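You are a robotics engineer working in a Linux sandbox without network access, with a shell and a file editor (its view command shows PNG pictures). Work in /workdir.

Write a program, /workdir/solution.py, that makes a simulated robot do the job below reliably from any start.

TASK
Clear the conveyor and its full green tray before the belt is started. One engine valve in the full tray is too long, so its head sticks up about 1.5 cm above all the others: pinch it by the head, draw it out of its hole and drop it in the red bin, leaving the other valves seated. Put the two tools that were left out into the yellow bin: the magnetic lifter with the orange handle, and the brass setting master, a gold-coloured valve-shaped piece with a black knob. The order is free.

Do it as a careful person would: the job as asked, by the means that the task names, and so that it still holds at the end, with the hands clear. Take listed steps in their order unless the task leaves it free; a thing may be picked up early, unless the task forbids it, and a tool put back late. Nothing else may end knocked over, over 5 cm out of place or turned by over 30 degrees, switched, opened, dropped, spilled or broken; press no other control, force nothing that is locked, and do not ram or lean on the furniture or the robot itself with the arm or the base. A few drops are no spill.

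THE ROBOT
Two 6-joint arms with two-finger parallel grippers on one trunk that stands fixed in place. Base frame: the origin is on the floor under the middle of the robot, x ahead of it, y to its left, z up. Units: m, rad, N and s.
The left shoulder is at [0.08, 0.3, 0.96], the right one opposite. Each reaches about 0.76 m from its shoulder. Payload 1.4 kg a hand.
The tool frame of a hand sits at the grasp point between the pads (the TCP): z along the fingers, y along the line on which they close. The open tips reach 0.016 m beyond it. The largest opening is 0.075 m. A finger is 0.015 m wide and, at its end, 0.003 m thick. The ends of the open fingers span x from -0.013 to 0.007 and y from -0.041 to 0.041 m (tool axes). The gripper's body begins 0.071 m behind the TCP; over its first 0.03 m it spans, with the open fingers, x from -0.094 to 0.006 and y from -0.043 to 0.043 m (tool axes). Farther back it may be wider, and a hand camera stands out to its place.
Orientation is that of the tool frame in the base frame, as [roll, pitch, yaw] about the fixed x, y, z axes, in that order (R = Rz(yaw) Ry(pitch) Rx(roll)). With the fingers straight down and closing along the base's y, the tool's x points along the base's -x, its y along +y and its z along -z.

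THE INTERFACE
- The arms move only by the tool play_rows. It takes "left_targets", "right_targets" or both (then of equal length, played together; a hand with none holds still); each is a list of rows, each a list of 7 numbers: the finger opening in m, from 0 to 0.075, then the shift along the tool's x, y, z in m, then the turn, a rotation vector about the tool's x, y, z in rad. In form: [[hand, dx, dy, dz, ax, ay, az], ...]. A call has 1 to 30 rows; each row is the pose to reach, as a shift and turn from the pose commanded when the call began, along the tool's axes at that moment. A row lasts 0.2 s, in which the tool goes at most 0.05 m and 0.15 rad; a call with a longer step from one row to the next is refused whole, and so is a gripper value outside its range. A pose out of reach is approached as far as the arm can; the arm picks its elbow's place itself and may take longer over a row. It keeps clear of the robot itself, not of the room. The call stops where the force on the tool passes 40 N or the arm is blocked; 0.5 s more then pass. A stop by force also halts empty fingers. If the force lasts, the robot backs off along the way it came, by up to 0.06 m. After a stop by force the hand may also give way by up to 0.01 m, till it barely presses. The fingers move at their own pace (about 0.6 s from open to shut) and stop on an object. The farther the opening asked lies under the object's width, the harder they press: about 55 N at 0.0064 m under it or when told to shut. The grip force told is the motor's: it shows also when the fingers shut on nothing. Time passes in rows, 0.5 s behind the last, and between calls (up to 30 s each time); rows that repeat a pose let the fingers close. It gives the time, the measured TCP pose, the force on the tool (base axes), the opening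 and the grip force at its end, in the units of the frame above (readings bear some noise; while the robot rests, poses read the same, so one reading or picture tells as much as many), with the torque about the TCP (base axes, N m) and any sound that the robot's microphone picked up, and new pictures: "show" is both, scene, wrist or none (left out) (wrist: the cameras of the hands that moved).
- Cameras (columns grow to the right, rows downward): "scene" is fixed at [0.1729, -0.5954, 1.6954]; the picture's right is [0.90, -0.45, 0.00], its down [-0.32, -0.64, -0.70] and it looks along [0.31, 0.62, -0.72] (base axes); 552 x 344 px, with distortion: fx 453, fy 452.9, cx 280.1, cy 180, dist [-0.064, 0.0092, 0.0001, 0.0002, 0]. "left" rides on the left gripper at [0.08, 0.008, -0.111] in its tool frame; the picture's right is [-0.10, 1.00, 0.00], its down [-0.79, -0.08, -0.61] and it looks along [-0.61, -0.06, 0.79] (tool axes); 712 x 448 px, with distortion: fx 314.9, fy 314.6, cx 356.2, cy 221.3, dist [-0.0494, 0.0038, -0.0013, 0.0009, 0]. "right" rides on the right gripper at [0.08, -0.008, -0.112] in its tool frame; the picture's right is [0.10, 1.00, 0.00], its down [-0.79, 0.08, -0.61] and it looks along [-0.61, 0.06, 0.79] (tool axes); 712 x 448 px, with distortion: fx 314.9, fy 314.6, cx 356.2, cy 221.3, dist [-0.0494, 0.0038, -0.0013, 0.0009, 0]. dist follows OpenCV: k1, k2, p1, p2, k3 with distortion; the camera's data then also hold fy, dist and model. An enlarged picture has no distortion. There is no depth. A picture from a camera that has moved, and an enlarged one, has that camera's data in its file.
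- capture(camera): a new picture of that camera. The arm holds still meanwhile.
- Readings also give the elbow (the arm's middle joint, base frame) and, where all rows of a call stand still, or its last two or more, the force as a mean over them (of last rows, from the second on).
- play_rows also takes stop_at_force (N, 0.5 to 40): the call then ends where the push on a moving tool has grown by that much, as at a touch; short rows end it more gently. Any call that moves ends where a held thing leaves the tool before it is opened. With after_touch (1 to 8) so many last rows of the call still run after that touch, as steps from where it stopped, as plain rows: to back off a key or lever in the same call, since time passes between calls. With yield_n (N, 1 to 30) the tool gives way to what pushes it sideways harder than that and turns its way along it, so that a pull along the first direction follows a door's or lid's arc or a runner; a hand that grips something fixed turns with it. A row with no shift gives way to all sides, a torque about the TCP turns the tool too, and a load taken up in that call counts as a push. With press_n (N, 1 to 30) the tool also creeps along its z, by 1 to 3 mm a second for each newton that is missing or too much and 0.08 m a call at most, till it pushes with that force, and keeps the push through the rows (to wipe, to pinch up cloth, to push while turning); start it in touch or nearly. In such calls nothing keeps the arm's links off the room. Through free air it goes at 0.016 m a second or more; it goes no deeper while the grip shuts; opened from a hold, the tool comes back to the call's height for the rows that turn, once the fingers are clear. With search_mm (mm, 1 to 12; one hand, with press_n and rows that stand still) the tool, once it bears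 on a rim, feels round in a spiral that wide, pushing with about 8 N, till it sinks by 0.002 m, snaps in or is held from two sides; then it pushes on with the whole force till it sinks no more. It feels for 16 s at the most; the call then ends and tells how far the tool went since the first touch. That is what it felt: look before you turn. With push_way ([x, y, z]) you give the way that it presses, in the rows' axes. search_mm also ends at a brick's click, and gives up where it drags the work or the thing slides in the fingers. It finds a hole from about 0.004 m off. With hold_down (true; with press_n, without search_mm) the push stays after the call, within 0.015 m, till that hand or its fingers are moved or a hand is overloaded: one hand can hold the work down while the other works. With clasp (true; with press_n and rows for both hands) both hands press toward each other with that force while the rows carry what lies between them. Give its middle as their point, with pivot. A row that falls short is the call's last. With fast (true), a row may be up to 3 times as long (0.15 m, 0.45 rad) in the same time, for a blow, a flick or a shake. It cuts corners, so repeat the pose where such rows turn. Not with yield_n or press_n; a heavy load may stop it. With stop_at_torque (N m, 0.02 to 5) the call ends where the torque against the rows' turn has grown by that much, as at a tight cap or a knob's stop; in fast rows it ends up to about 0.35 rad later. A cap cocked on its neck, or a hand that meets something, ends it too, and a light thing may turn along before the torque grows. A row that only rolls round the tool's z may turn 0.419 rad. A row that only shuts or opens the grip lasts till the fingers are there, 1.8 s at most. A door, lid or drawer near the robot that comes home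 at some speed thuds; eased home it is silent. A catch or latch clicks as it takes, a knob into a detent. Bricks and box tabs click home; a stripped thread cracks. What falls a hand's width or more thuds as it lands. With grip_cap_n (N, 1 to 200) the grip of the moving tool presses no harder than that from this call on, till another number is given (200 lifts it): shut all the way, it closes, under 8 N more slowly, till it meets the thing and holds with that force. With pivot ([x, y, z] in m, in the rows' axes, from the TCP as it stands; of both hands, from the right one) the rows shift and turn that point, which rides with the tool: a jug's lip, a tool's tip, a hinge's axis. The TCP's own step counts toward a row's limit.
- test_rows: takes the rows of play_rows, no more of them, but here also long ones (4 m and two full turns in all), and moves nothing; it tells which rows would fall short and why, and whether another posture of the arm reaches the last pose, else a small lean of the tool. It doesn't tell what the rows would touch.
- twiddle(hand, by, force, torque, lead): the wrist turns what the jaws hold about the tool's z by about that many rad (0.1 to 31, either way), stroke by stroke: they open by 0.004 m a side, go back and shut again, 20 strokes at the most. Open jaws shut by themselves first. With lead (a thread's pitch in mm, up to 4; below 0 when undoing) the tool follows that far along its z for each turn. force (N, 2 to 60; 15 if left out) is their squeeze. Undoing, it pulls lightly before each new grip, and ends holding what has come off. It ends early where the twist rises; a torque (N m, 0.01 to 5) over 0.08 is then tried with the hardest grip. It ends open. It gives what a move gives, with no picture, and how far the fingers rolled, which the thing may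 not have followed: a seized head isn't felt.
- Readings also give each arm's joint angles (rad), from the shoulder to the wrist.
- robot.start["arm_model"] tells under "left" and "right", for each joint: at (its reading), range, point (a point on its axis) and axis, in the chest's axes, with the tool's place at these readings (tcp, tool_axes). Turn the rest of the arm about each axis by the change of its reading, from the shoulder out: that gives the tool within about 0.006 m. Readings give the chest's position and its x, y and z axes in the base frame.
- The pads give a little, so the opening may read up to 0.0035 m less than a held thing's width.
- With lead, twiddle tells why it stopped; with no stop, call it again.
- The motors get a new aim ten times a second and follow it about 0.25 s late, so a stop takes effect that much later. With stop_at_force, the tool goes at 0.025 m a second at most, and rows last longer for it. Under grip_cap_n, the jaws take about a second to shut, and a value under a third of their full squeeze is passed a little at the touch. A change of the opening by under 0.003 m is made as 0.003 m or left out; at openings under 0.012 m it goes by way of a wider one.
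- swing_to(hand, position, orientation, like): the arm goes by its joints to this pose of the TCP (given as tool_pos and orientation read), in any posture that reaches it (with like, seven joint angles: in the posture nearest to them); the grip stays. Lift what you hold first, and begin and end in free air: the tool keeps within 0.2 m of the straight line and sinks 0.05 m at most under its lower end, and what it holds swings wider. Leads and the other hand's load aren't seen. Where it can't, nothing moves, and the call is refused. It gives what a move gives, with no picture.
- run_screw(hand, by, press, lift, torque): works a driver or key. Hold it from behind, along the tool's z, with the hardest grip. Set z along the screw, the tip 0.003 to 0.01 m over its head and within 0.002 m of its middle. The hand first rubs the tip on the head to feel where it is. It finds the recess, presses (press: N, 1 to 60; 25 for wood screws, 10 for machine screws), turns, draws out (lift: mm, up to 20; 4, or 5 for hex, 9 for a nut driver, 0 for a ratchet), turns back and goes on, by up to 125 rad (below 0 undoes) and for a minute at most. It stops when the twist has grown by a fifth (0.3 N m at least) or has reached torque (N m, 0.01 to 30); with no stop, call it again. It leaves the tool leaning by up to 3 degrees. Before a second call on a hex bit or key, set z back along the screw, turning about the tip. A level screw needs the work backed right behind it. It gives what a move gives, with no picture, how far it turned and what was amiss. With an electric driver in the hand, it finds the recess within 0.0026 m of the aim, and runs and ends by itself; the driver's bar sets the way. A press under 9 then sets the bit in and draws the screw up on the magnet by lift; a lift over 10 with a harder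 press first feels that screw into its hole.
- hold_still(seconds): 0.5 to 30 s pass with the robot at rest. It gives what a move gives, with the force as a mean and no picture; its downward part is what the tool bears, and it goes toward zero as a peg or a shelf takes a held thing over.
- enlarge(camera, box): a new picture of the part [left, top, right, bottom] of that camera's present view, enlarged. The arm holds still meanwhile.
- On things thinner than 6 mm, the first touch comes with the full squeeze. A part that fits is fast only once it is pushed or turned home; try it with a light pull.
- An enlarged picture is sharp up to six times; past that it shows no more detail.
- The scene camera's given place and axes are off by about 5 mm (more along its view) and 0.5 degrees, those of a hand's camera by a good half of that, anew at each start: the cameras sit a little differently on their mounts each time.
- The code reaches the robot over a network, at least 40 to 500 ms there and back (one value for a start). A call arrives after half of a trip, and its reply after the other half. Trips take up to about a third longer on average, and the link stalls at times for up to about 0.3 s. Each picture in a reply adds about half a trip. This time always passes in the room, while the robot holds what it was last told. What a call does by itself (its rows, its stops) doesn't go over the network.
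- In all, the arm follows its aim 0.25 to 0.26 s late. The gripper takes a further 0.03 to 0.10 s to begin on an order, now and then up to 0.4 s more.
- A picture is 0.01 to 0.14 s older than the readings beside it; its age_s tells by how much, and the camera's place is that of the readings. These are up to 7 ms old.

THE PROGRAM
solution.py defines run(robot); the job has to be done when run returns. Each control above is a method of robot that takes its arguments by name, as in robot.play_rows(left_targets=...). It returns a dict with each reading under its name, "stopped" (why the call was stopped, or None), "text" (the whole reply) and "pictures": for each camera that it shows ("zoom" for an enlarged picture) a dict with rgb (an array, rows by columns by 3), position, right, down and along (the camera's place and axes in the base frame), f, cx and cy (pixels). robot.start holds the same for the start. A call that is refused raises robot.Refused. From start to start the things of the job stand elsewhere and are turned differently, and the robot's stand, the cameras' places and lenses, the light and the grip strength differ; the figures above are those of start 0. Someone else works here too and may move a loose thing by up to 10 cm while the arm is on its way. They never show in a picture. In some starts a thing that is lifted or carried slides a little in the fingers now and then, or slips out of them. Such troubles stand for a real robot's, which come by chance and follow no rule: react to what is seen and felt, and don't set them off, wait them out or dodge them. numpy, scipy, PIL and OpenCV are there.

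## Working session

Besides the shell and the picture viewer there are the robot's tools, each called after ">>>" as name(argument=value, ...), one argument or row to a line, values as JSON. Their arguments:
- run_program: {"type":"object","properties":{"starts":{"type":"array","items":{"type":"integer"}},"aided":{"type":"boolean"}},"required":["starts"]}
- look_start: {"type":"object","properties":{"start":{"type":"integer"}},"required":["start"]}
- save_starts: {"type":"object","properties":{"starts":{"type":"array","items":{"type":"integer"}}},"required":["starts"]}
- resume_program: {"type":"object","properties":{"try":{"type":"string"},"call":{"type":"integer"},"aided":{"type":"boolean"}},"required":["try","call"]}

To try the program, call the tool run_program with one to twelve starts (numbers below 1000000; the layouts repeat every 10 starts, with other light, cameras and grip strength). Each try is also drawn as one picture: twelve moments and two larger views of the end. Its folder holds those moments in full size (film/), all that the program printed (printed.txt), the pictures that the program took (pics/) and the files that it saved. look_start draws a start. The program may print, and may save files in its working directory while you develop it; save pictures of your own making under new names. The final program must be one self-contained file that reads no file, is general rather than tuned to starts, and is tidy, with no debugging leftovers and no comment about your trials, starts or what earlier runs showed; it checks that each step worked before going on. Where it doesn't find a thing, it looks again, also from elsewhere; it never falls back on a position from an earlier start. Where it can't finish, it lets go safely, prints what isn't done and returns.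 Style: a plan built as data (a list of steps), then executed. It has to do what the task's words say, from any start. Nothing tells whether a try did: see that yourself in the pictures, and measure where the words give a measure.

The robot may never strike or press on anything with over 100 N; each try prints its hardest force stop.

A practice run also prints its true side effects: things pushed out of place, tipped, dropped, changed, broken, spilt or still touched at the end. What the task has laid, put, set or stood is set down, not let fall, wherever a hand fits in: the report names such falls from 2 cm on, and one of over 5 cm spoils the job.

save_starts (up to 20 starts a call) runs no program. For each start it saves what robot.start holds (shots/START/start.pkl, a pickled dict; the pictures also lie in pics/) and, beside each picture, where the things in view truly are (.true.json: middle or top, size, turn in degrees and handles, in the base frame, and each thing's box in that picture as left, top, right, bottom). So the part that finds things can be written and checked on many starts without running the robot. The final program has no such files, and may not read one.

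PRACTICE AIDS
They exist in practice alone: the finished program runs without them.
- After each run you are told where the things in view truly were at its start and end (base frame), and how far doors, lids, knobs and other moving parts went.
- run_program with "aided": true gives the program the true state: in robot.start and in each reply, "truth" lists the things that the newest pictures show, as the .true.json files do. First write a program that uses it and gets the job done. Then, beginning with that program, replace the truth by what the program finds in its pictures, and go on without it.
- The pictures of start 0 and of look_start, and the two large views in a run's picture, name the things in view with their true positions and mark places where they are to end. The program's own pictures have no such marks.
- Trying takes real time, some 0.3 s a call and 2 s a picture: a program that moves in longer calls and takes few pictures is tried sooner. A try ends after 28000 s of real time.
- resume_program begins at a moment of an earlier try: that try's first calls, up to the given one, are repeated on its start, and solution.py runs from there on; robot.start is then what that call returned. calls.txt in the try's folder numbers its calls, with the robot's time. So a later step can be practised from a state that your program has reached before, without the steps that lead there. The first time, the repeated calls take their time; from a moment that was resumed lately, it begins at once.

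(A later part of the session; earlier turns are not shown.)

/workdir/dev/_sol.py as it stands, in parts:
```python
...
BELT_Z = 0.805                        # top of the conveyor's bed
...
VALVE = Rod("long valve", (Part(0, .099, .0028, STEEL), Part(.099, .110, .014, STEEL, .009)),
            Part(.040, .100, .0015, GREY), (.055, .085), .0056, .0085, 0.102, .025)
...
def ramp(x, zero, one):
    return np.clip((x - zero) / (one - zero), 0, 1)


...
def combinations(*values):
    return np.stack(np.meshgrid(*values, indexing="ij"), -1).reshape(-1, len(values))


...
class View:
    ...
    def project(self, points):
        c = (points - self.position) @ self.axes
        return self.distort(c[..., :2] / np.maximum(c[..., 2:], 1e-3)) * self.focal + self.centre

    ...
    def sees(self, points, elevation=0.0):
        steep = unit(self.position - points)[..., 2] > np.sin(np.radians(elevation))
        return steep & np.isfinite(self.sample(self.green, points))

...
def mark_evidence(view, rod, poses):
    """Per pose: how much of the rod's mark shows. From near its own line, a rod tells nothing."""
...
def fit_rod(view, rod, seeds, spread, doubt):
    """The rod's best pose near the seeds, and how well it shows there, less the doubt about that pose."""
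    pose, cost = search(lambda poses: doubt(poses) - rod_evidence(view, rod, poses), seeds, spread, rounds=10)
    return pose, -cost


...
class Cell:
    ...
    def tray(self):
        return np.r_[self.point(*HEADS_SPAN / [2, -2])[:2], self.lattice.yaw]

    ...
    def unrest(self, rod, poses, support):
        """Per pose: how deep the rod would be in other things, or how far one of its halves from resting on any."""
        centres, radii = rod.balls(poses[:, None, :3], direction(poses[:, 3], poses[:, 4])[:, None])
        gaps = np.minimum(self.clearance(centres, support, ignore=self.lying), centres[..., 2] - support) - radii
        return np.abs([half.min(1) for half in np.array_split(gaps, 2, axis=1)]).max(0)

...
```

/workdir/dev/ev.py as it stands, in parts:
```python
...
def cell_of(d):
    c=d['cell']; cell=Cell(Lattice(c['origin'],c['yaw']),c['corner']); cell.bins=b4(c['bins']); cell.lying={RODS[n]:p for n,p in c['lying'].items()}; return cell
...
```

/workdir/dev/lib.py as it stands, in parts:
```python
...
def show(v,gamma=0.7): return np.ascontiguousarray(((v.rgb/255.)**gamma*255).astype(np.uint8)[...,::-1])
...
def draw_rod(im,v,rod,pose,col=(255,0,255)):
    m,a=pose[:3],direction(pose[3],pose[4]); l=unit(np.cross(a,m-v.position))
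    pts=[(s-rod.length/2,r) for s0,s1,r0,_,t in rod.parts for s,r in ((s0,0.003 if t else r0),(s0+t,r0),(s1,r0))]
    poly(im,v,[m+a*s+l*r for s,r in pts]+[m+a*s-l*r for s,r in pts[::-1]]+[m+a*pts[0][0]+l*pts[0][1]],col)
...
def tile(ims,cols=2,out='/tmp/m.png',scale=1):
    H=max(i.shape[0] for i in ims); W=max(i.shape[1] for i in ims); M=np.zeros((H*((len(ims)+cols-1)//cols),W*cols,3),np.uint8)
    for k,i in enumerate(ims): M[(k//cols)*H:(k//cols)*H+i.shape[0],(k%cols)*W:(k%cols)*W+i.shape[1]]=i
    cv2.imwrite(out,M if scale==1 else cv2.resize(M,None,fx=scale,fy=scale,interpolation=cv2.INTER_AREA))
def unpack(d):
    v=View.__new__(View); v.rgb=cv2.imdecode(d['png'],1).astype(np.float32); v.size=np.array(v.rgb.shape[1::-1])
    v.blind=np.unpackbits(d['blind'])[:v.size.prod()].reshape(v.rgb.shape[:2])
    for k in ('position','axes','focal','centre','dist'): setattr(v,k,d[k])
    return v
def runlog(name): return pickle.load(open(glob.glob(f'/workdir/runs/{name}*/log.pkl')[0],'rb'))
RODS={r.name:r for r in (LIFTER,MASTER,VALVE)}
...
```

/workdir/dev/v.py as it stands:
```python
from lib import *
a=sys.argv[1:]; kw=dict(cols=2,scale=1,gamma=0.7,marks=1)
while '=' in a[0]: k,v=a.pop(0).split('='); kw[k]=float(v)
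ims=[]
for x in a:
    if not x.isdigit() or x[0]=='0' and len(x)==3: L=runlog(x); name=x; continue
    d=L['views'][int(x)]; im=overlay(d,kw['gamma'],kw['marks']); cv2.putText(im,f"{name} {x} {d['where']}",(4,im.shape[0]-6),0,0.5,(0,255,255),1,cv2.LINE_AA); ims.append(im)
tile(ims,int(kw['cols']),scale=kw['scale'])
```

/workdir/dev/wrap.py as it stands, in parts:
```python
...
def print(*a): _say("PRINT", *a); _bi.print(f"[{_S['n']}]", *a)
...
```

```bash
cd /workdir; for r in 25 28 29 30 31 32; do echo == $r; grep "SAB\|PRINT" runs/016_start$r/dbg.txt | cut -c1-190 | grep -v "slipped"; done; echo; tail -22 runs/016_start28/dbg.txt | cut -c1-150; grep "truth long" runs/016_start28/dbg.txt | tail -4
```

```text
== 25
[  1    0.0] SAB plan {'magnetic lifter': ['put>go', 0.6663880260850734], 'brass setting master': ['put>go', 0.6453149961221205], 'long valve': [np.str_('draw'), 0.1459624315602721]}
[ 28  123.9] SABOTAGE magnetic lifter [0.5885, 0.1215, 0.9371] 0.0
[ 48  203.8] SABOTAGE brass setting master [0.5557, 0.1511, 0.9128] 0.0
[ 56  235.1] PRINT put the master into the yellow bin: something is in the left hand's way
[ 67  278.6] PRINT put the master into the yellow bin: something is in the left hand's way
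[ 76  311.5] PRINT put the master into the yellow bin: something is in the left hand's way
[ 77  316.0] PRINT take the left hand away: the left arm fell short of its aim
[110  417.9] SABOTAGE long valve [0.5757, -0.2837, 0.9659] 0.0
[157  554.0] PRINT not done: put the master into the yellow bin
== 28
[  1    0.0] SAB plan {'magnetic lifter': ['put>go', 0.8917660451792904], 'brass setting master': ['put>go', 0.7318560689220326], 'long valve': [np.str_('draw'), 0.9206070897380891]}
[ 31  130.0] SABOTAGE magnetic lifter [0.598, 0.101, 0.9449] 0.0
[ 50  209.9] SABOTAGE brass setting master [0.4781, 0.1834, 0.924] 0.0
[112  405.5] SABOTAGE long valve [0.5703, -0.2913, 1.0449] 0.0
[147  505.8] PRINT all done
== 29
[  1    0.0] SAB plan {'magnetic lifter': ['put>go', 0.6550274931052421], 'brass setting master': ['put>go', 0.9872041423417062], 'long valve': [np.str_('draw'), 0.9939841061072714]}
[ 38  187.7] SABOTAGE magnetic lifter [0.5916, 0.1868, 0.9392] 0.0
[ 59  255.2] SABOTAGE brass setting master [0.6055, 0.1571, 0.9182] 0.0
[ 94  357.4] SABOTAGE long valve [0.5668, -0.2414, 1.0523] 0.0
[114  449.0] PRINT drop the long valve into the red bin: the long valve is no longer where it was seen
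[136  549.7] PRINT drop the long valve into the red bin: the long valve is no longer where it was seen
[157  649.6] PRINT drop the long valve into the red bin: the long valve is no longer where it was seen
[159  658.2] PRINT not done: drop the long valve into the red bin
== 30
[  1    0.0] SAB plan {'magnetic lifter': ['put>go', 0.649373178755691], 'brass setting master': ['put>go', 0.5757576637245385], 'long valve': [np.str_('put>go'), 0.663879272228039]}
[ 32  114.7] SABOTAGE magnetic lifter [0.604, 0.1649, 0.9412] 0.0
[ 54  202.4] SABOTAGE brass setting master [0.5768, 0.1625, 0.9237] 0.0
[ 78  335.4] PRINT put the master into the yellow bin: the brass setting master is not in sight
[149  582.0] SABOTAGE long valve [0.5185, -0.0544, 1.0392] 0.0
[169  668.9] PRINT drop the long valve into the red bin: the long valve is no longer where it was seen
[189  758.1] PRINT drop the long valve into the red bin: the long valve is no longer where it was seen
[209  844.4] PRINT drop the long valve into the red bin: the long valve is no longer where it was seen
[211  852.5] PRINT not done: drop the long valve into the red bin
== 31
[  1    0.0] SAB plan {'magnetic lifter': ['put>go', 0.6537523734002717], 'brass setting master': ['put>go', 0.945508191493355], 'long valve': [np.str_('put>go'), 0.4153113996941768]}
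[ 34  120.0] SABOTAGE magnetic lifter [0.5828, 0.1796, 0.9331] 0.0
[ 54  193.9] SABOTAGE brass setting master [0.5895, 0.1261, 0.9286] 0.0
[ 99  309.8] SABOTAGE long valve [0.5324, -0.1816, 1.0852] 0.0
[119  394.3] PRINT drop the long valve into the red bin: the long valve is no longer where it was seen
[140  483.0] PRINT drop the long valve into the red bin: the long valve is no longer where it was seen
[161  570.2] PRINT drop the long valve into the red bin: the long valve is no longer where it was seen
[163  577.8] PRINT not done: drop the long valve into the red bin
== 32
[  1    0.0] SAB plan {'magnetic lifter': ['put>go', 0.655880106562021], 'brass setting master': ['put>go', 0.7064863176721423], 'long valve': [np.str_('put>go'), 0.9720101110464551]}
[ 29  112.0] SABOTAGE magnetic lifter [0.6014, 0.1269, 0.9374] 0.0
[ 59  243.9] SABOTAGE brass setting master [0.5727, 0.1278, 0.9426] 0.0
[ 83  376.9] PRINT put the master into the yellow bin: the brass setting master is not in sight
[107  514.1] PRINT put the master into the yellow bin: the brass setting master is not in sight
[131  647.5] PRINT put the master into the yellow bin: the brass setting master is not in sight
[174  743.6] SABOTAGE long valve [0.4846, 0.0982, 0.9821] 0.0
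[190  798.8] PRINT drop the long valve into the red bin: the long valve lies where the fingers cannot take it
[212  927.8] PRINT not done: put the master into the yellow bin

[136  458.4] plan_release [ 3.6995  0.5438 -0.6293  0.0162  0.0033  0.0003] z [ 0.13  0.69 -0.71] 5.82
[137  466.1]   truth long engine valve [0.487, 0.093, 0.939] -168.0 58
[138  467.6]   truth long engine valve [0.482, 0.095, 0.922] -167.0 60
[138  467.6] settle 1 calls err [ 0.3  0.6 -1.6] 0.2 F [8.  3.1 2.6]
[139  468.9] view 42 reject>stow>put [0.5027 0.0527 0.9637] 0.026
[139  468.9] fit_bin 0 [0.4884 0.0826 1.5598 0.005 ] 0.75
[139  468.9] fit_bin 2 [0.6075 0.0833 1.5522 0.0033] 0.44
[139  468.9] fit_rod long v [ 0.0319  0.0553  0.0007 -2.2013 -0.0164] 0.51
[139  468.9] load [ 0.0319 -0.0007  0.0553] [-0.5895  0.0164 -0.8076] world [0.4795 0.0996 0.927 ]
[140  473.8]   truth long engine valve [0.484, 0.098, 0.851] -167.0 60
[141  475.1] settle 2 calls err [-0.9  1.2 -0.4] 0.3 F [-6.  -1.1 -1. ]
[142  476.4] view 43 reject>stow>put [0.5067 0.0524 0.8906] 0.026
[142  476.4] fit_bin 0 [0.4862 0.0804 1.5659 0.0032] 0.65
[142  476.4] fit_bin 2 [0.6105 0.0829 1.5425 0.0017] 0.39
[143  480.3]   truth long engine valve [0.485, 0.111, 0.817] 44.0 84
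[143  480.3] grip 0.036 -> 0.036 0.0
[146  488.4] view 44 reject>stow>find_rod>outlooks [0.471  0.0383 0.9862] 0.036
[146  488.4] fit_bin 0 [ 0.4833  0.0811  1.5675 -0.0004] 0.73
[146  488.4] fit_bin 2 [ 0.6098  0.0864  1.5649 -0.0028] 0.75
[146  488.4] fit_rod long v [ 0.4842  0.1174  0.8171 -0.7464  0.102 ] 0.6
[146  488.4] fit_rod long v [ 0.4844  0.117   0.8177 -0.7628  0.1697] 0.57
[147  505.8] PRINT all done
[137  466.1]   truth long engine valve [0.487, 0.093, 0.939] -168.0 58
[138  467.6]   truth long engine valve [0.482, 0.095, 0.922] -167.0 60
[140  473.8]   truth long engine valve [0.484, 0.098, 0.851] -167.0 60
[143  480.3]   truth long engine valve [0.485, 0.111, 0.817] 44.0 84
```

```bash
cd /workdir; for r in 29 30 31; do echo == $r; awk '/SABOTAGE long/{f=1} f' runs/016_start$r/dbg.txt | grep -v "fit_bin\|plan_rel\|settle\|grip" | cut -c1-140 | head -32; done
```

```text
== 29
[ 94  357.4] SABOTAGE long valve [0.5668, -0.2414, 1.0523] 0.0
[ 94  357.4] PRINT drop the long valve into the red bin: the long valve slipped out of the fingers
[ 96  361.3] view 32 reject>find_long_valve>look_at [ 0.4595 -0.2749  1.0425] 0.0
[ 96  361.3] lock (94, array([-0. ,  1.1, -1.2]), array([ 0.02, -0.12,  0.16]))
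[ 96  361.3] holes 0 seated of 1 raised
[ 98  368.1] view 33 reject>find_long_valve>look_at [ 0.437  -0.1453  1.0371] 0.0
[ 98  368.1] lock (53, array([ 0.6, -1.2,  1.6]), array([-0.14,  0.18, -0.16]))
[ 98  368.1] holes 0 seated of 1 raised
[100  374.7] view 34 reject>find_long_valve>look_at [ 0.5494 -0.1837  1.04  ] 0.0
[100  374.7] lock (52, array([-0.4,  0.2, -2.4]), array([-0.24, -0.09,  0.2 ]))
[100  374.7] holes 0 seated of 1 raised
[102  382.2] view 35 reject>find_long_valve>look_at [ 0.4374 -0.464   1.0196] 0.0
[102  382.2] lock (51, array([0.6, 0.8, 1.5]), array([0.44, 0.16, 0.13]))
[102  382.2] holes 0 seated of 1 raised
[104  389.1] view 36 reject>find_long_valve>look_at [ 0.5462 -0.4144  1.0517] 0.0
[104  389.1] lock (52, array([-0.4,  0.2, -2.5]), array([ 0.28, -0.08, -0.24]))
[104  389.1] holes 0 seated of 1 raised
[106  395.2] view 37 reject>find_long_valve>look_at [ 0.3508 -0.2921  1.0383] 0.0
[106  395.2] lock (96, array([-0.4, -0.1, -0.4]), array([ 0.05, -0.17, -0.09]))
[106  395.2] holes 0 seated of 1 raised
[108  402.5] view 38 reject>stow>find_rod>outlooks [ 0.3267 -0.2422  0.998 ] 0.0
[108  402.5] fit_rod long v [ 0.6034  0.0287  0.8135 -2.8564  0.102 ] 0.26
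[108  402.5] fit_rod long v [ 0.5743 -0.0067  0.8503 -1.0004  0.8638] 0.28
[110  419.6] view 39 reject>stow>find_rod>outlooks [0.5071 0.0594 0.9745] 0.0
[110  419.6] fit_rod long v [0.3694 0.0103 0.8135 1.575  0.102 ] 0.28
[110  419.6] fit_rod long v [0.3749 0.0097 0.8228 1.4544 0.2323] 0.43
[110  419.6] plan_grasp right [ 0.085   0.0091  0.2672 -0.2188 -1.      0.0321] 8.22
[110  419.6] plan_grasp right [ 0.085   0.0056 -0.2232  0.2203  1.      0.0356] 55.9
[114  449.0] view 40 reject>stow>pick [0.3837 0.0493 0.9025] 0.032
[114  449.0] PRINT drop the long valve into the red bin: the long valve is no longer where it was seen
[117  456.8] view 41 reject>find_long_valve>look_at [ 0.4577 -0.2787  1.038 ] 0.032
[117  456.8] lock (88, array([ 0.3,  0.6, -0.9]), array([-0.05, -0.12,  0.17]))
== 30
[149  582.0] SABOTAGE long valve [0.5185, -0.0544, 1.0392] 0.0
[149  582.0] PRINT drop the long valve into the red bin: the long valve slipped out of the fingers
[151  587.1] view 53 reject>find_long_valve>look_at [ 0.4694 -0.3124  1.0348] 0.0
[151  587.1] lock (96, array([ 0.5,  0.9, -1.4]), array([ 0.09, -0.13,  0.07]))
[151  587.1] holes 0 seated of 1 raised
[153  594.4] view 54 reject>find_long_valve>look_at [ 0.453  -0.1815  1.0331] 0.0
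[153  594.4] lock (56, array([ 1.9, -1.3,  1.2]), array([-0.24,  0.28, -0.1 ]))
[153  594.4] holes 0 seated of 1 raised
[155  601.4] view 55 reject>find_long_valve>look_at [ 0.5611 -0.23    1.0483] 0.0
[155  601.4] lock (53, array([ 0.4, -1.8, -0.9]), array([-0.19, -0.03,  0.28]))
[155  601.4] holes 0 seated of 1 raised
[157  608.6] view 56 reject>find_long_valve>look_at [ 0.4474 -0.5095  1.019 ] 0.0
[157  608.6] lock (50, array([-0.2,  0.2,  1.2]), array([0.95, 0.03, 0.11]))
[157  608.6] holes 0 seated of 1 raised
[159  615.1] view 57 reject>find_long_valve>look_at [ 0.5568 -0.4472  1.0469] 0.0
[159  615.1] lock (52, array([-0.8,  0.3, -2. ]), array([ 0.49, -0.06, -0.32]))
[159  615.1] holes 0 seated of 1 raised
[161  620.3] view 58 reject>find_long_valve>look_at [ 0.369  -0.3279  1.0357] 0.0
[161  620.3] lock (93, array([-0.5,  0. , -1.4]), array([ 0.18, -0.22, -0.16]))
[161  620.3] holes 0 seated of 1 raised
[163  627.1] view 59 reject>stow>find_rod>outlooks [ 0.3525 -0.2777  0.9987] 0.0
[163  627.1] fit_rod long v [ 0.6035 -0.0542  0.8135 -2.831   0.102 ] 0.27
[163  627.1] fit_rod long v [ 0.7111 -0.0881  0.874   3.0033  0.0461] 0.29
[165  639.9] view 60 reject>stow>find_rod>outlooks [0.5169 0.0546 0.9754] 0.0
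[165  639.9] fit_rod long v [ 0.3767 -0.0306  0.8135 -1.5447  0.102 ] 0.4
[165  639.9] fit_rod long v [ 0.381  -0.0298  0.821  -1.4322  0.219 ] 0.47
[165  639.9] plan_grasp right [ 0.085   0.0066 -0.1178  1.     -1.      0.028 ] 26.48
[165  639.9] plan_grasp right [ 0.085   0.0089 -0.1679  0.0935  1.      0.0356] 11.77
[169  668.9] view 61 reject>stow>pick [ 0.3842 -0.0597  0.9062] 0.036
[169  668.9] PRINT drop the long valve into the red bin: the long valve is no longer where it was seen
[171  676.3] view 62 reject>find_long_valve>look_at [ 0.4646 -0.3177  1.0372] 0.036
[171  676.3] lock (91, array([-0.3,  0.9, -1.4]), array([0.13, 0.01, 0.15]))
== 31
[ 99  309.8] SABOTAGE long valve [0.5324, -0.1816, 1.0852] 0.0
[ 99  309.8] PRINT drop the long valve into the red bin: the long valve slipped out of the fingers
[101  313.7] view 32 reject>find_long_valve>look_at [ 0.4582 -0.3287  1.032 ] 0.0
[101  313.7] lock (97, array([ 0.1,  1. , -1.7]), array([ 0.24, -0.15,  0.09]))
[101  313.7] holes 0 seated of 1 raised
[103  320.2] view 33 reject>find_long_valve>look_at [ 0.4403 -0.1805  1.039 ] 0.0
[103  320.2] lock (56, array([ 0.4, -1.3,  1.7]), array([-0.04,  0.41, -0.33]))
[103  320.2] holes 0 seated of 1 raised
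[105  327.0] view 34 reject>find_long_valve>look_at [ 0.5509 -0.229   1.0443] 0.0
[105  327.0] lock (49, array([-0.4,  0.2, -1.6]), array([0.19, 0.02, 0.44]))
[105  327.0] holes 0 seated of 1 raised
[107  333.9] view 35 reject>find_long_valve>look_at [ 0.4336 -0.5012  1.0214] 0.0
[107  333.9] lock (49, array([1.7, 1. , 1.3]), array([ 0.26, -0.02, -0.02]))
[107  333.9] holes 0 seated of 1 raised
[109  340.3] view 36 reject>find_long_valve>look_at [ 0.5439 -0.4512  1.0481] 0.0
[109  340.3] lock (48, array([ 0.3,  0.2, -1.2]), array([ 0.56, -0.09, -0.07]))
[109  340.3] holes 0 seated of 1 raised
[111  345.2] view 37 reject>find_long_valve>look_at [ 0.3542 -0.345   1.0355] 0.0
[111  345.2] lock (93, array([-0.3, -0.2, -0.7]), array([ 0.21, -0.38, -0.27]))
[111  345.2] holes 0 seated of 1 raised
[113  352.1] view 38 reject>stow>find_rod>outlooks [ 0.3473 -0.2905  0.998 ] 0.0
[113  352.1] fit_rod long v [ 0.5891 -0.0667  0.8135 -0.2967  0.102 ] 0.26
[113  352.1] fit_rod long v [ 0.6494 -0.0807  0.822  -0.176   0.2557] 0.29
[115  364.0] view 39 reject>stow>find_rod>outlooks [0.5003 0.0397 0.976 ] 0.0
[115  364.0] fit_rod long v [ 0.3708 -0.027   0.8217  1.4799  0.2088] 0.45
[115  364.0] plan_grasp right [ 0.085   0.0094  0.2155 -0.2065 -1.      0.0356] 9.26
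[115  364.0] plan_grasp right [ 0.085   0.0084 -0.0187  0.4525  1.      0.0349] 32.76
[119  394.3] view 40 reject>stow>pick [0.3695 0.0002 0.9062] 0.0359
[119  394.3] PRINT drop the long valve into the red bin: the long valve is no longer where it was seen
[121  400.9] view 41 reject>find_long_valve>look_at [ 0.4584 -0.3321  1.0393] 0.0359
[121  400.9] lock (88, array([ 0.3,  1. , -1.5]), array([ 0.19, -0.15,  0.13]))
[121  400.9] holes 0 seated of 1 raised
```

```bash
cd /workdir/dev; cat > t32.py <<'EOF'
from lib import *
ims=[]
for run,k,pose in [('016_start30',60,[0.381,-0.0298,0.821,-1.4322,0.219]),('016_start30',61,[0.381,-0.0298,0.821,-1.4322,0.219]),('016_start29',32,None),('016_start29',34,None),('016_start31',33,None),('016_start31',34,None)]:
    d=runlog(run)['views'][k]; v=unpack(d['view']); im=show(v)
    if pose: draw_rod(im,v,VALVE,np.array(pose))
    ims.append(im)
tile(ims,2)
EOF
python3 t32.py
```

```text
(no output)
```

View /tmp/m.png

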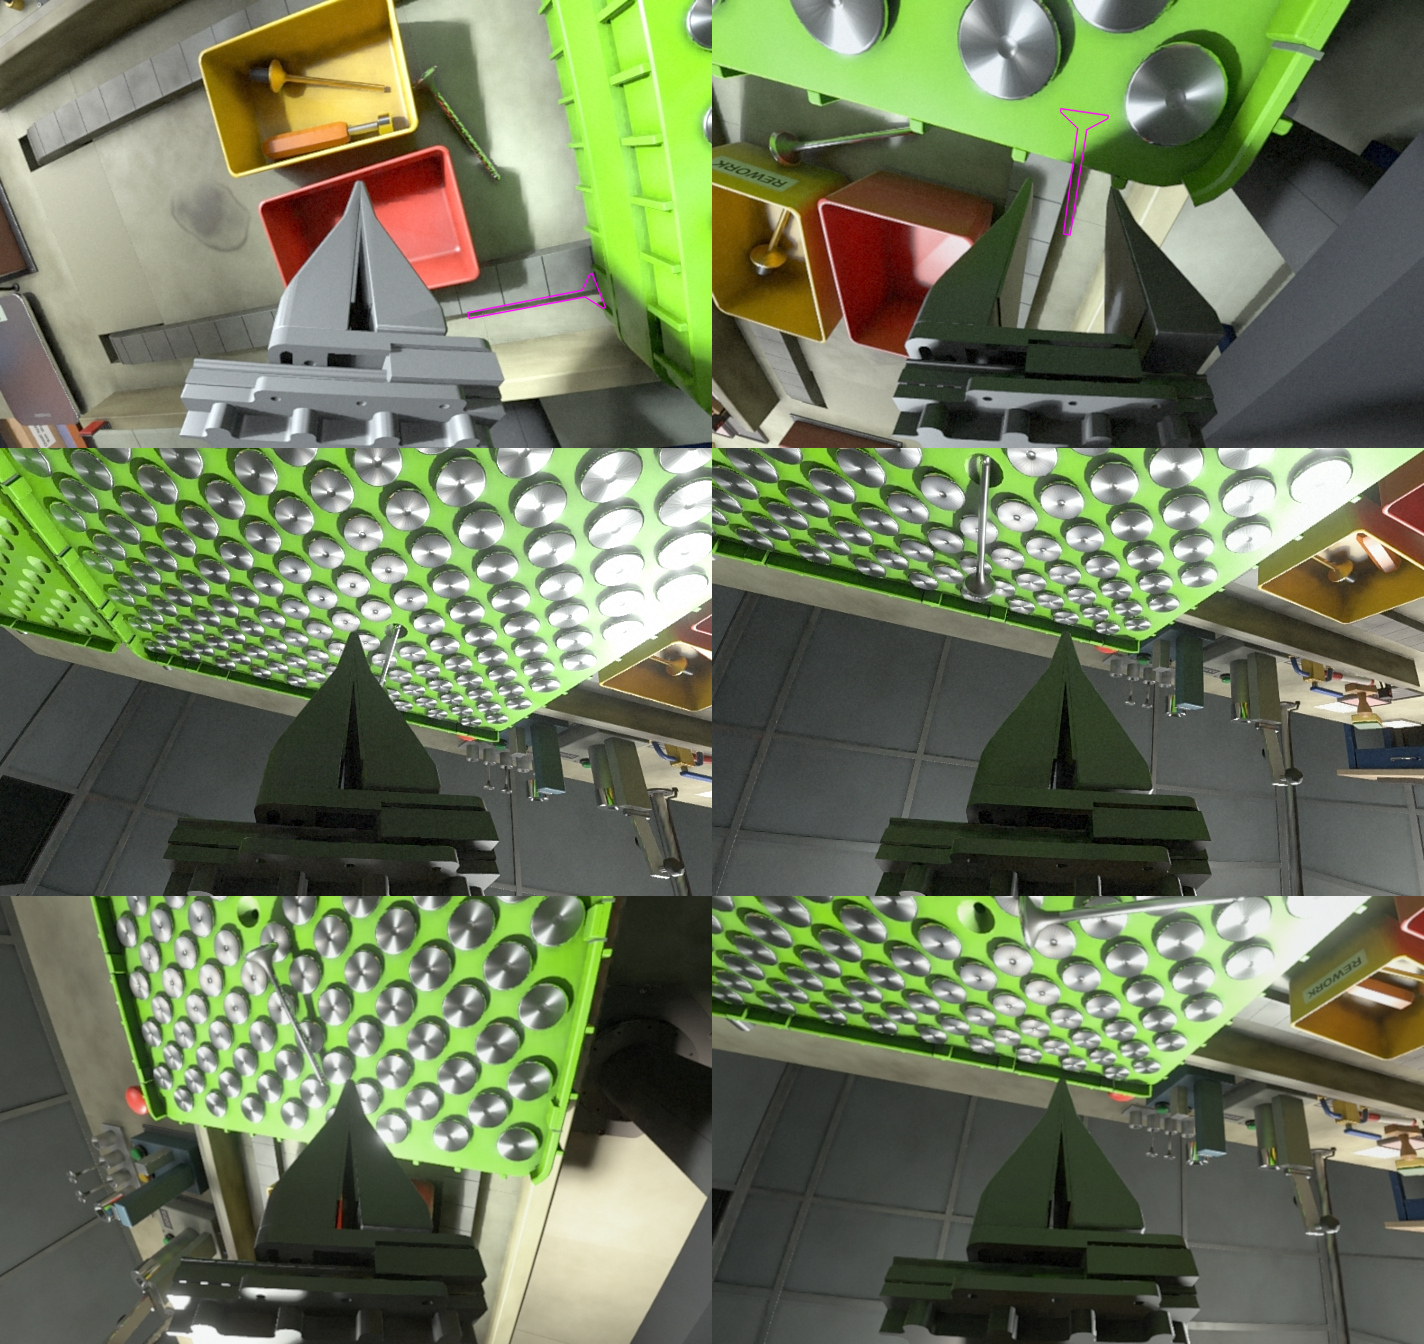

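```bash
cd /workdir/dev; cat > t33.py <<'EOF'
from lib import *
from ev import cell_of
ims=[]
for run,name,ks in [('016_start30','long valve',[59,60,61,68,69,70]),('016_start29','long valve',[32,33,34,41,42,43]),('016_start31','long valve',[32,33,34,41,42,43]),('016_start32','brass setting master',[19,20,21,22,23,24])]:
    L=runlog(run); rod=RODS[name]
    for k in ks:
        d=L['views'][k]; v=unpack(d['view']); cell=cell_of(d); t=d['truth'][{'long valve':'long engine valve'}.get(name,name)]
        off=np.r_[cell.tray[:2]-[0.547,-0.347+[0,0,.05,.1,.1,0,.05,.1,0,.05][int(run.split('start')[1])%10]],0]; c=np.array(t['centre'])+off
        if not v.sees(c[None],15)[0]: print(run,k,'unseen'); continue
        seeds=[np.r_[c+dd,y,s] for y in np.arange(0,6.28,0.05) for s in (np.radians(90-t['tilt']),) for dd in combinations([-.006,-.003,0,.003,.006],[-.006,-.003,0,.003,.006],[0])]
        p,f=fit_rod(v,rod,seeds,(0.004,0.004,0.002,0.08,0.03),lambda q:0.3*ramp(np.linalg.norm(q[:,:3]-c,axis=1),0.012,0.02))
        print(run,k,t['tilt'],p,'raw %.2f mark %.2f'%(f,mark_evidence(v,rod,p[None])[0]),'unrest %.4f'%cell.unrest(rod,p[None],BELT_Z)[0])
        im=show(v); im2=im.copy(); draw_rod(im2,v,rod,p); u,w=np.clip(v.project(c),[100,100],[612,348]).astype(int)
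        ims.append(np.hstack([x[w-100:w+100,u-100:u+100] for x in (im,im2)]))
tile(ims,4)
EOF
RUNS=none python3 t33.py
```

```text
016_start30 59 unseen
016_start30 60 84 [ 0.543 -0.007  0.815  0.363  0.085] raw 0.44 mark 0.22 unrest 0.0029
016_start30 61 84 [ 0.554 -0.009  0.812  3.568  0.169] raw 0.50 mark 0.45 unrest 0.0049
016_start30 68 unseen
016_start30 69 84 [ 0.547 -0.009  0.814  0.335  0.075] raw 0.43 mark 0.34 unrest 0.0021
016_start30 70 84 [ 0.551 -0.008  0.81   0.334  0.157] raw 0.51 mark 1.00 unrest 0.0057
016_start29 32 80 [ 0.616 -0.23   0.931  3.403  0.214] raw 0.45 mark 0.00 unrest 0.0138
016_start29 33 80 [ 0.619 -0.233  0.932  0.046  0.161] raw 0.55 mark 1.00 unrest 0.0099
016_start29 34 80 [ 0.614 -0.236  0.933  0.047  0.169] raw 0.50 mark 0.98 unrest 0.0095
016_start29 41 unseen
016_start29 42 unseen
016_start29 43 80 [ 0.624 -0.236  0.935  0.031  0.192] raw 0.50 mark 0.95 unrest 0.0094
016_start31 32 83 [ 0.521 -0.212  0.937  2.425  0.091] raw 0.47 mark 0.97 unrest 0.0033
016_start31 33 83 [ 0.53  -0.204  0.936  5.09   0.1  ] raw 0.50 mark 1.00 unrest 0.0042
016_start31 34 83 [ 0.531 -0.209  0.937  5.042  0.103] raw 0.50 mark 1.00 unrest 0.0033
016_start31 41 83 [ 0.525 -0.208  0.936  2.546  0.135] raw 0.47 mark 1.00 unrest 0.0048
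016_start31 42 83 [ 0.53  -0.206  0.937  5.053  0.124] raw 0.51 mark 1.00 unrest 0.0038
016_start31 43 83 [ 0.53  -0.209  0.937  5.053  0.111] raw 0.50 mark 1.00 unrest 0.0027
016_start32 19 84 [0.463 0.265 0.813 1.567 0.138] raw 0.64 mark 1.00 unrest 0.0034
016_start32 20 84 [0.463 0.261 0.812 1.57  0.105] raw 0.60 mark 0.81 unrest 0.0024
016_start32 21 84 [0.464 0.261 0.81  1.576 0.125] raw 0.50 mark 0.65 unrest 0.0050
016_start32 22 unseen
016_start32 23 unseen
016_start32 24 180 [ 0.581  0.157  0.866  0.823 -1.576] raw 0.27 mark 0.00 unrest 0.0129
```

View /tmp/m.png

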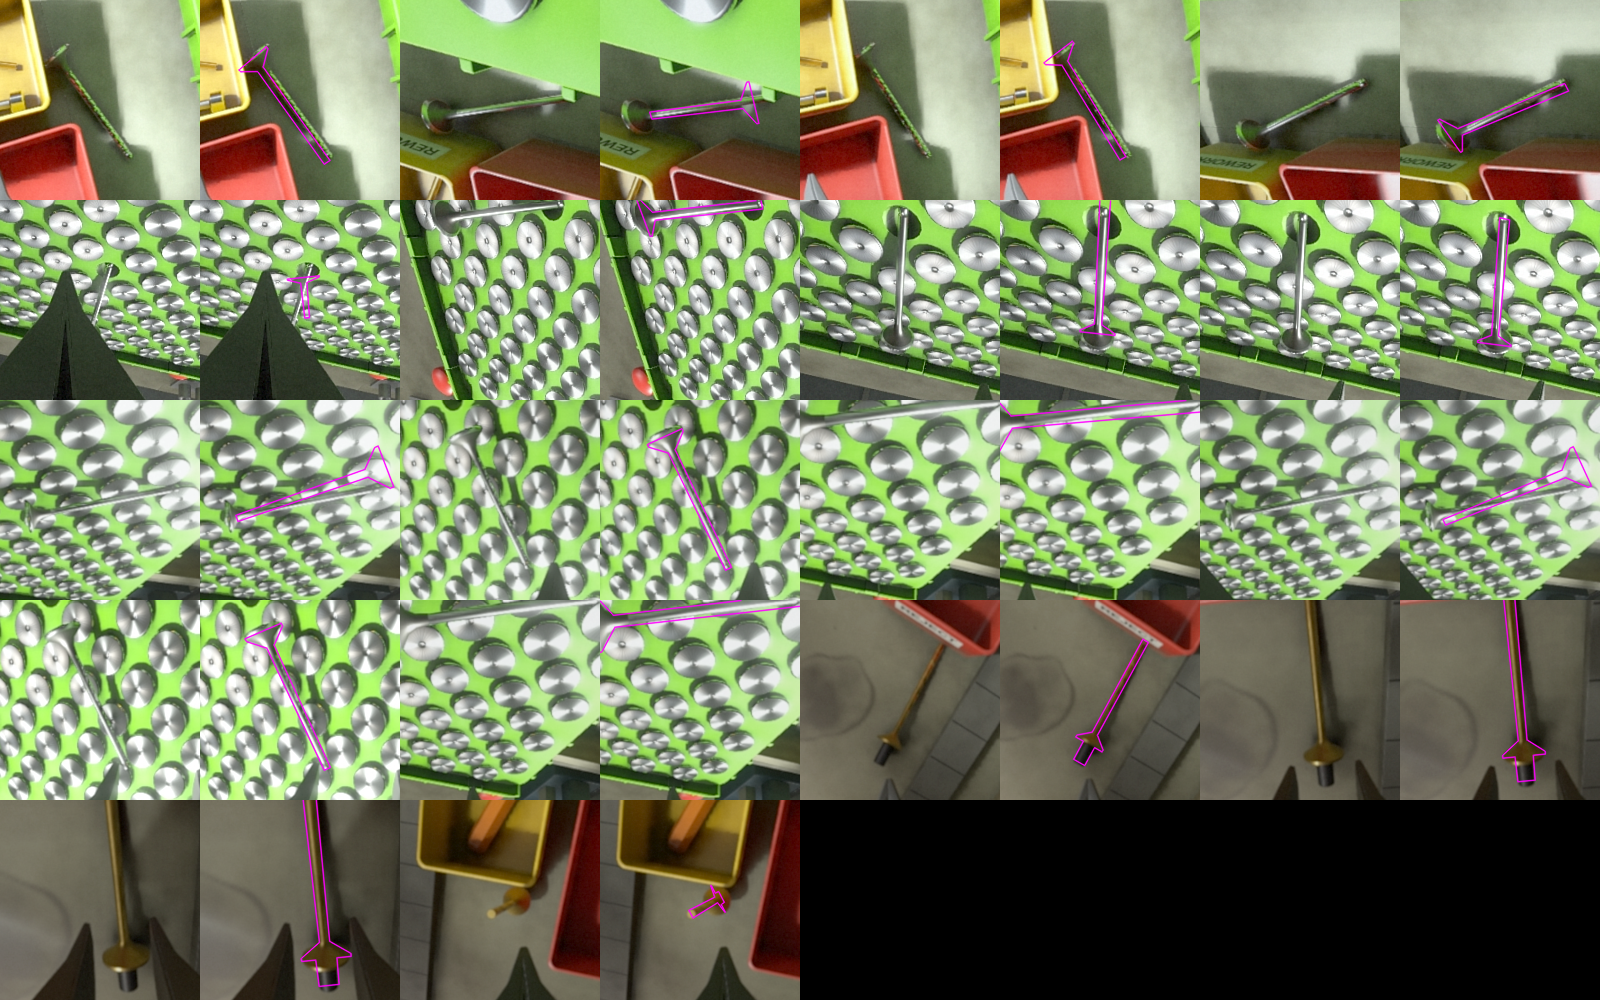

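```bash
cd /workdir; awk '/SABOTAGE brass/{f=1} f' runs/016_start25/dbg.txt | grep -v "plan_rel" | cut -c1-150 | head -62; cd dev; python3 v.py cols=3 scale=0.75 marks=1 016_start25 17 18 19 20 21 22
```

```text
[ 48  203.8] SABOTAGE brass setting master [0.5557, 0.1511, 0.9128] 0.0
[ 48  203.8] PRINT put the master into the yellow bin: the brass setting master slipped out of the fingers
[ 50  208.5] view 18 stow>find_rod>outlooks [0.5011 0.1191 0.9874] 0.0
[ 50  208.5] fit_bin 0 [0.478  0.0791 1.5893 0.0018] 0.69
[ 50  208.5] fit_bin 2 [0.602  0.0811 1.515  0.002 ] 0.84
[ 50  208.5] fit_rod brass  [0.5293 0.1334 0.8145 1.9546 0.108 ] 0.31
[ 50  208.5] fit_rod brass  [0.5321 0.1392 0.8197 1.8345 0.2514] 0.54
[ 50  208.5] plan_grasp left [ 0.0789  0.0064  0.2465 -0.5915 -1.      0.0355] 11.42
[ 50  208.5] plan_grasp left [ 0.0686  0.0045 -0.0532 -0.3245  1.      0.0349] 9.87
[ 51  225.6] grip 0.0349 -> 0.035 0.1
[ 53  230.3] settle 1 calls err [ 0.2 -0.2 -1.3] 0.5 F [0.3 0.  0.9]
[ 54  231.4] view 19 stow>pick [0.5288 0.1459 0.8947] 0.035
[ 54  231.4] fit_rod brass  [0.5311 0.1407 0.8197 1.8519 0.2514] 0.48
[ 56  235.1] PRINT put the master into the yellow bin: something is in the left hand's way
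[ 59  241.5] view 20 stow>find_rod>outlooks [0.4837 0.1213 0.9805] 0.035
[ 59  241.5] fit_bin 0 [0.4773 0.079  1.5801 0.0026] 0.67
[ 59  241.5] fit_bin 2 [0.6031 0.0812 1.5059 0.0005] 0.8
[ 59  241.5] fit_rod brass  [0.5448 0.0877 0.8418 1.6498 0.5119] 0.26
[ 61  252.8] view 21 stow>find_rod>outlooks [0.5338 0.044  0.9963] 0.035
[ 61  252.8] fit_bin 0 [0.4793 0.0773 1.597  0.0042] 0.78
[ 61  252.8] fit_bin 2 [0.6037 0.0791 1.5147 0.0015] 0.68
[ 61  252.8] fit_rod brass  [0.5324 0.1384 0.8145 1.8366 0.108 ] 0.47
[ 61  252.8] fit_rod brass  [0.5329 0.1372 0.8182 1.8259 0.1913] 0.55
[ 61  252.8] plan_grasp left [ 0.08    0.0078  0.2922 -0.5213 -1.      0.0331] 12.94
[ 61  252.8] plan_grasp left [ 0.0746  0.0046 -0.0418 -0.1814  1.      0.0356] 10.43
[ 62  268.2] grip 0.0356 -> 0.035 0.2
[ 64  273.7] settle 1 calls err [-0.9 -0.3 -4.1] 0.6 F [ 3.3 -1.8  1.3]
[ 65  274.8] view 22 stow>pick [0.5199 0.1534 0.8845] 0.035
[ 65  274.8] fit_rod brass  [0.531  0.1407 0.8182 1.8394 0.1913] 0.54
[ 66  277.5]   truth reject bin [0.489, 0.084, 0.843] -89.0 7
[ 66  277.5]   truth brass setting master [0.545, 0.143, 0.814] 14.0 83
[ 67  278.6]   truth reject bin [0.489, 0.087, 0.849] -89.0 11
[ 67  278.6] PRINT put the master into the yellow bin: something is in the left hand's way
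[ 68  279.9]   truth reject bin [0.492, 0.086, 0.835] -89.0 0
[ 68  279.9]   truth brass setting master [0.549, 0.144, 0.814] 15.0 83
[ 69  283.9]   truth brass setting master [0.556, 0.145, 0.814] 26.0 83
[ 70  285.0] view 23 stow>find_rod>outlooks [0.4866 0.1158 0.9774] 0.035
[ 70  285.0] fit_bin 0 [0.4826 0.0859 1.5759 0.0017] 0.71
[ 70  285.0] fit_bin 2 [ 0.6039  0.0782  1.5082 -0.0014] 0.78
[ 70  285.0] fit_rod brass  [0.5457 0.1415 0.8145 1.6919 0.108 ] 0.41
[ 70  285.0] fit_rod brass  [0.5446 0.1413 0.8137 1.678  0.1493] 0.56
[ 70  285.0] plan_grasp left [ 0.0742  0.0054  0.0875 -0.0124 -1.      0.0356] 10.33
[ 70  285.0] plan_grasp left [ 0.08    0.0055 -0.043  -0.134   1.      0.0328] 10.98
[ 71  302.4] grip 0.0328 -> 0.0319 0.0
[ 73  306.8] settle 1 calls err [-0.8 -0.7 -2.4] 0.2 F [ 6.2 -3.5  2. ]
[ 74  307.8] view 24 stow>pick [0.5297 0.1641 0.8832] 0.0319
[ 74  307.8] fit_rod brass  [0.5435 0.1423 0.8137 1.6764 0.1493] 0.7
[ 76  311.5] PRINT put the master into the yellow bin: something is in the left hand's way
[ 77  316.0]   truth reject bin [0.5, 0.095, 0.835] -87.0 0
[ 77  316.0] PRINT take the left hand away: the left arm fell short of its aim
[ 80  322.9] view 25 calibrate>look_at [ 0.4289 -0.2906  1.0614] 0.0749
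[ 80  322.9] lock (100, array([-0.1,  0.7, -0. ]), array([-0.09, -0.04, -0.06]))
[ 80  322.9] offsets [ 0.08  0.07  0.04  1.95 -1.89 -4.9 ] [ 7.8 -6.3 -3.5] misfit 0.07
[ 82  332.4] view 26 calibrate>look_at [ 0.4333 -0.3453  1.0465] 0.0749
[ 82  332.4] lock (73, array([-0.5, -0. , -0.7]), array([ 0.03, -0.19, -0.04]))
[ 82  332.4] offsets [-0.24  0.37  0.19  1.47 -2.05 -5.24] [ 4.7 -4.7 -2.5] misfit 0.45
[ 85  348.6] view 27 calibrate>look_at [ 0.4241 -0.2442  1.0491] 0.0749
[ 85  348.6] lock (63, array([ 0.4, -0.4,  1. ]), array([ 0.13,  0.12, -0.04]))
[ 85  348.6] offsets [-0.49  0.72  0.22  1.25 -1.99 -5.44] [ 3.  -2.4  0. ] misfit 0.57
[ 85  348.6] camera_offset [-4.5 -0.9  6.1]
[ 85  348.6] offsets [-0.43  0.01 -0.02  2.22 -1.98 -5.36] [ 2.8 -2.6  0.8] misfit 0.54
[ 85  348.6] miscount [0. 0. 0.]
```

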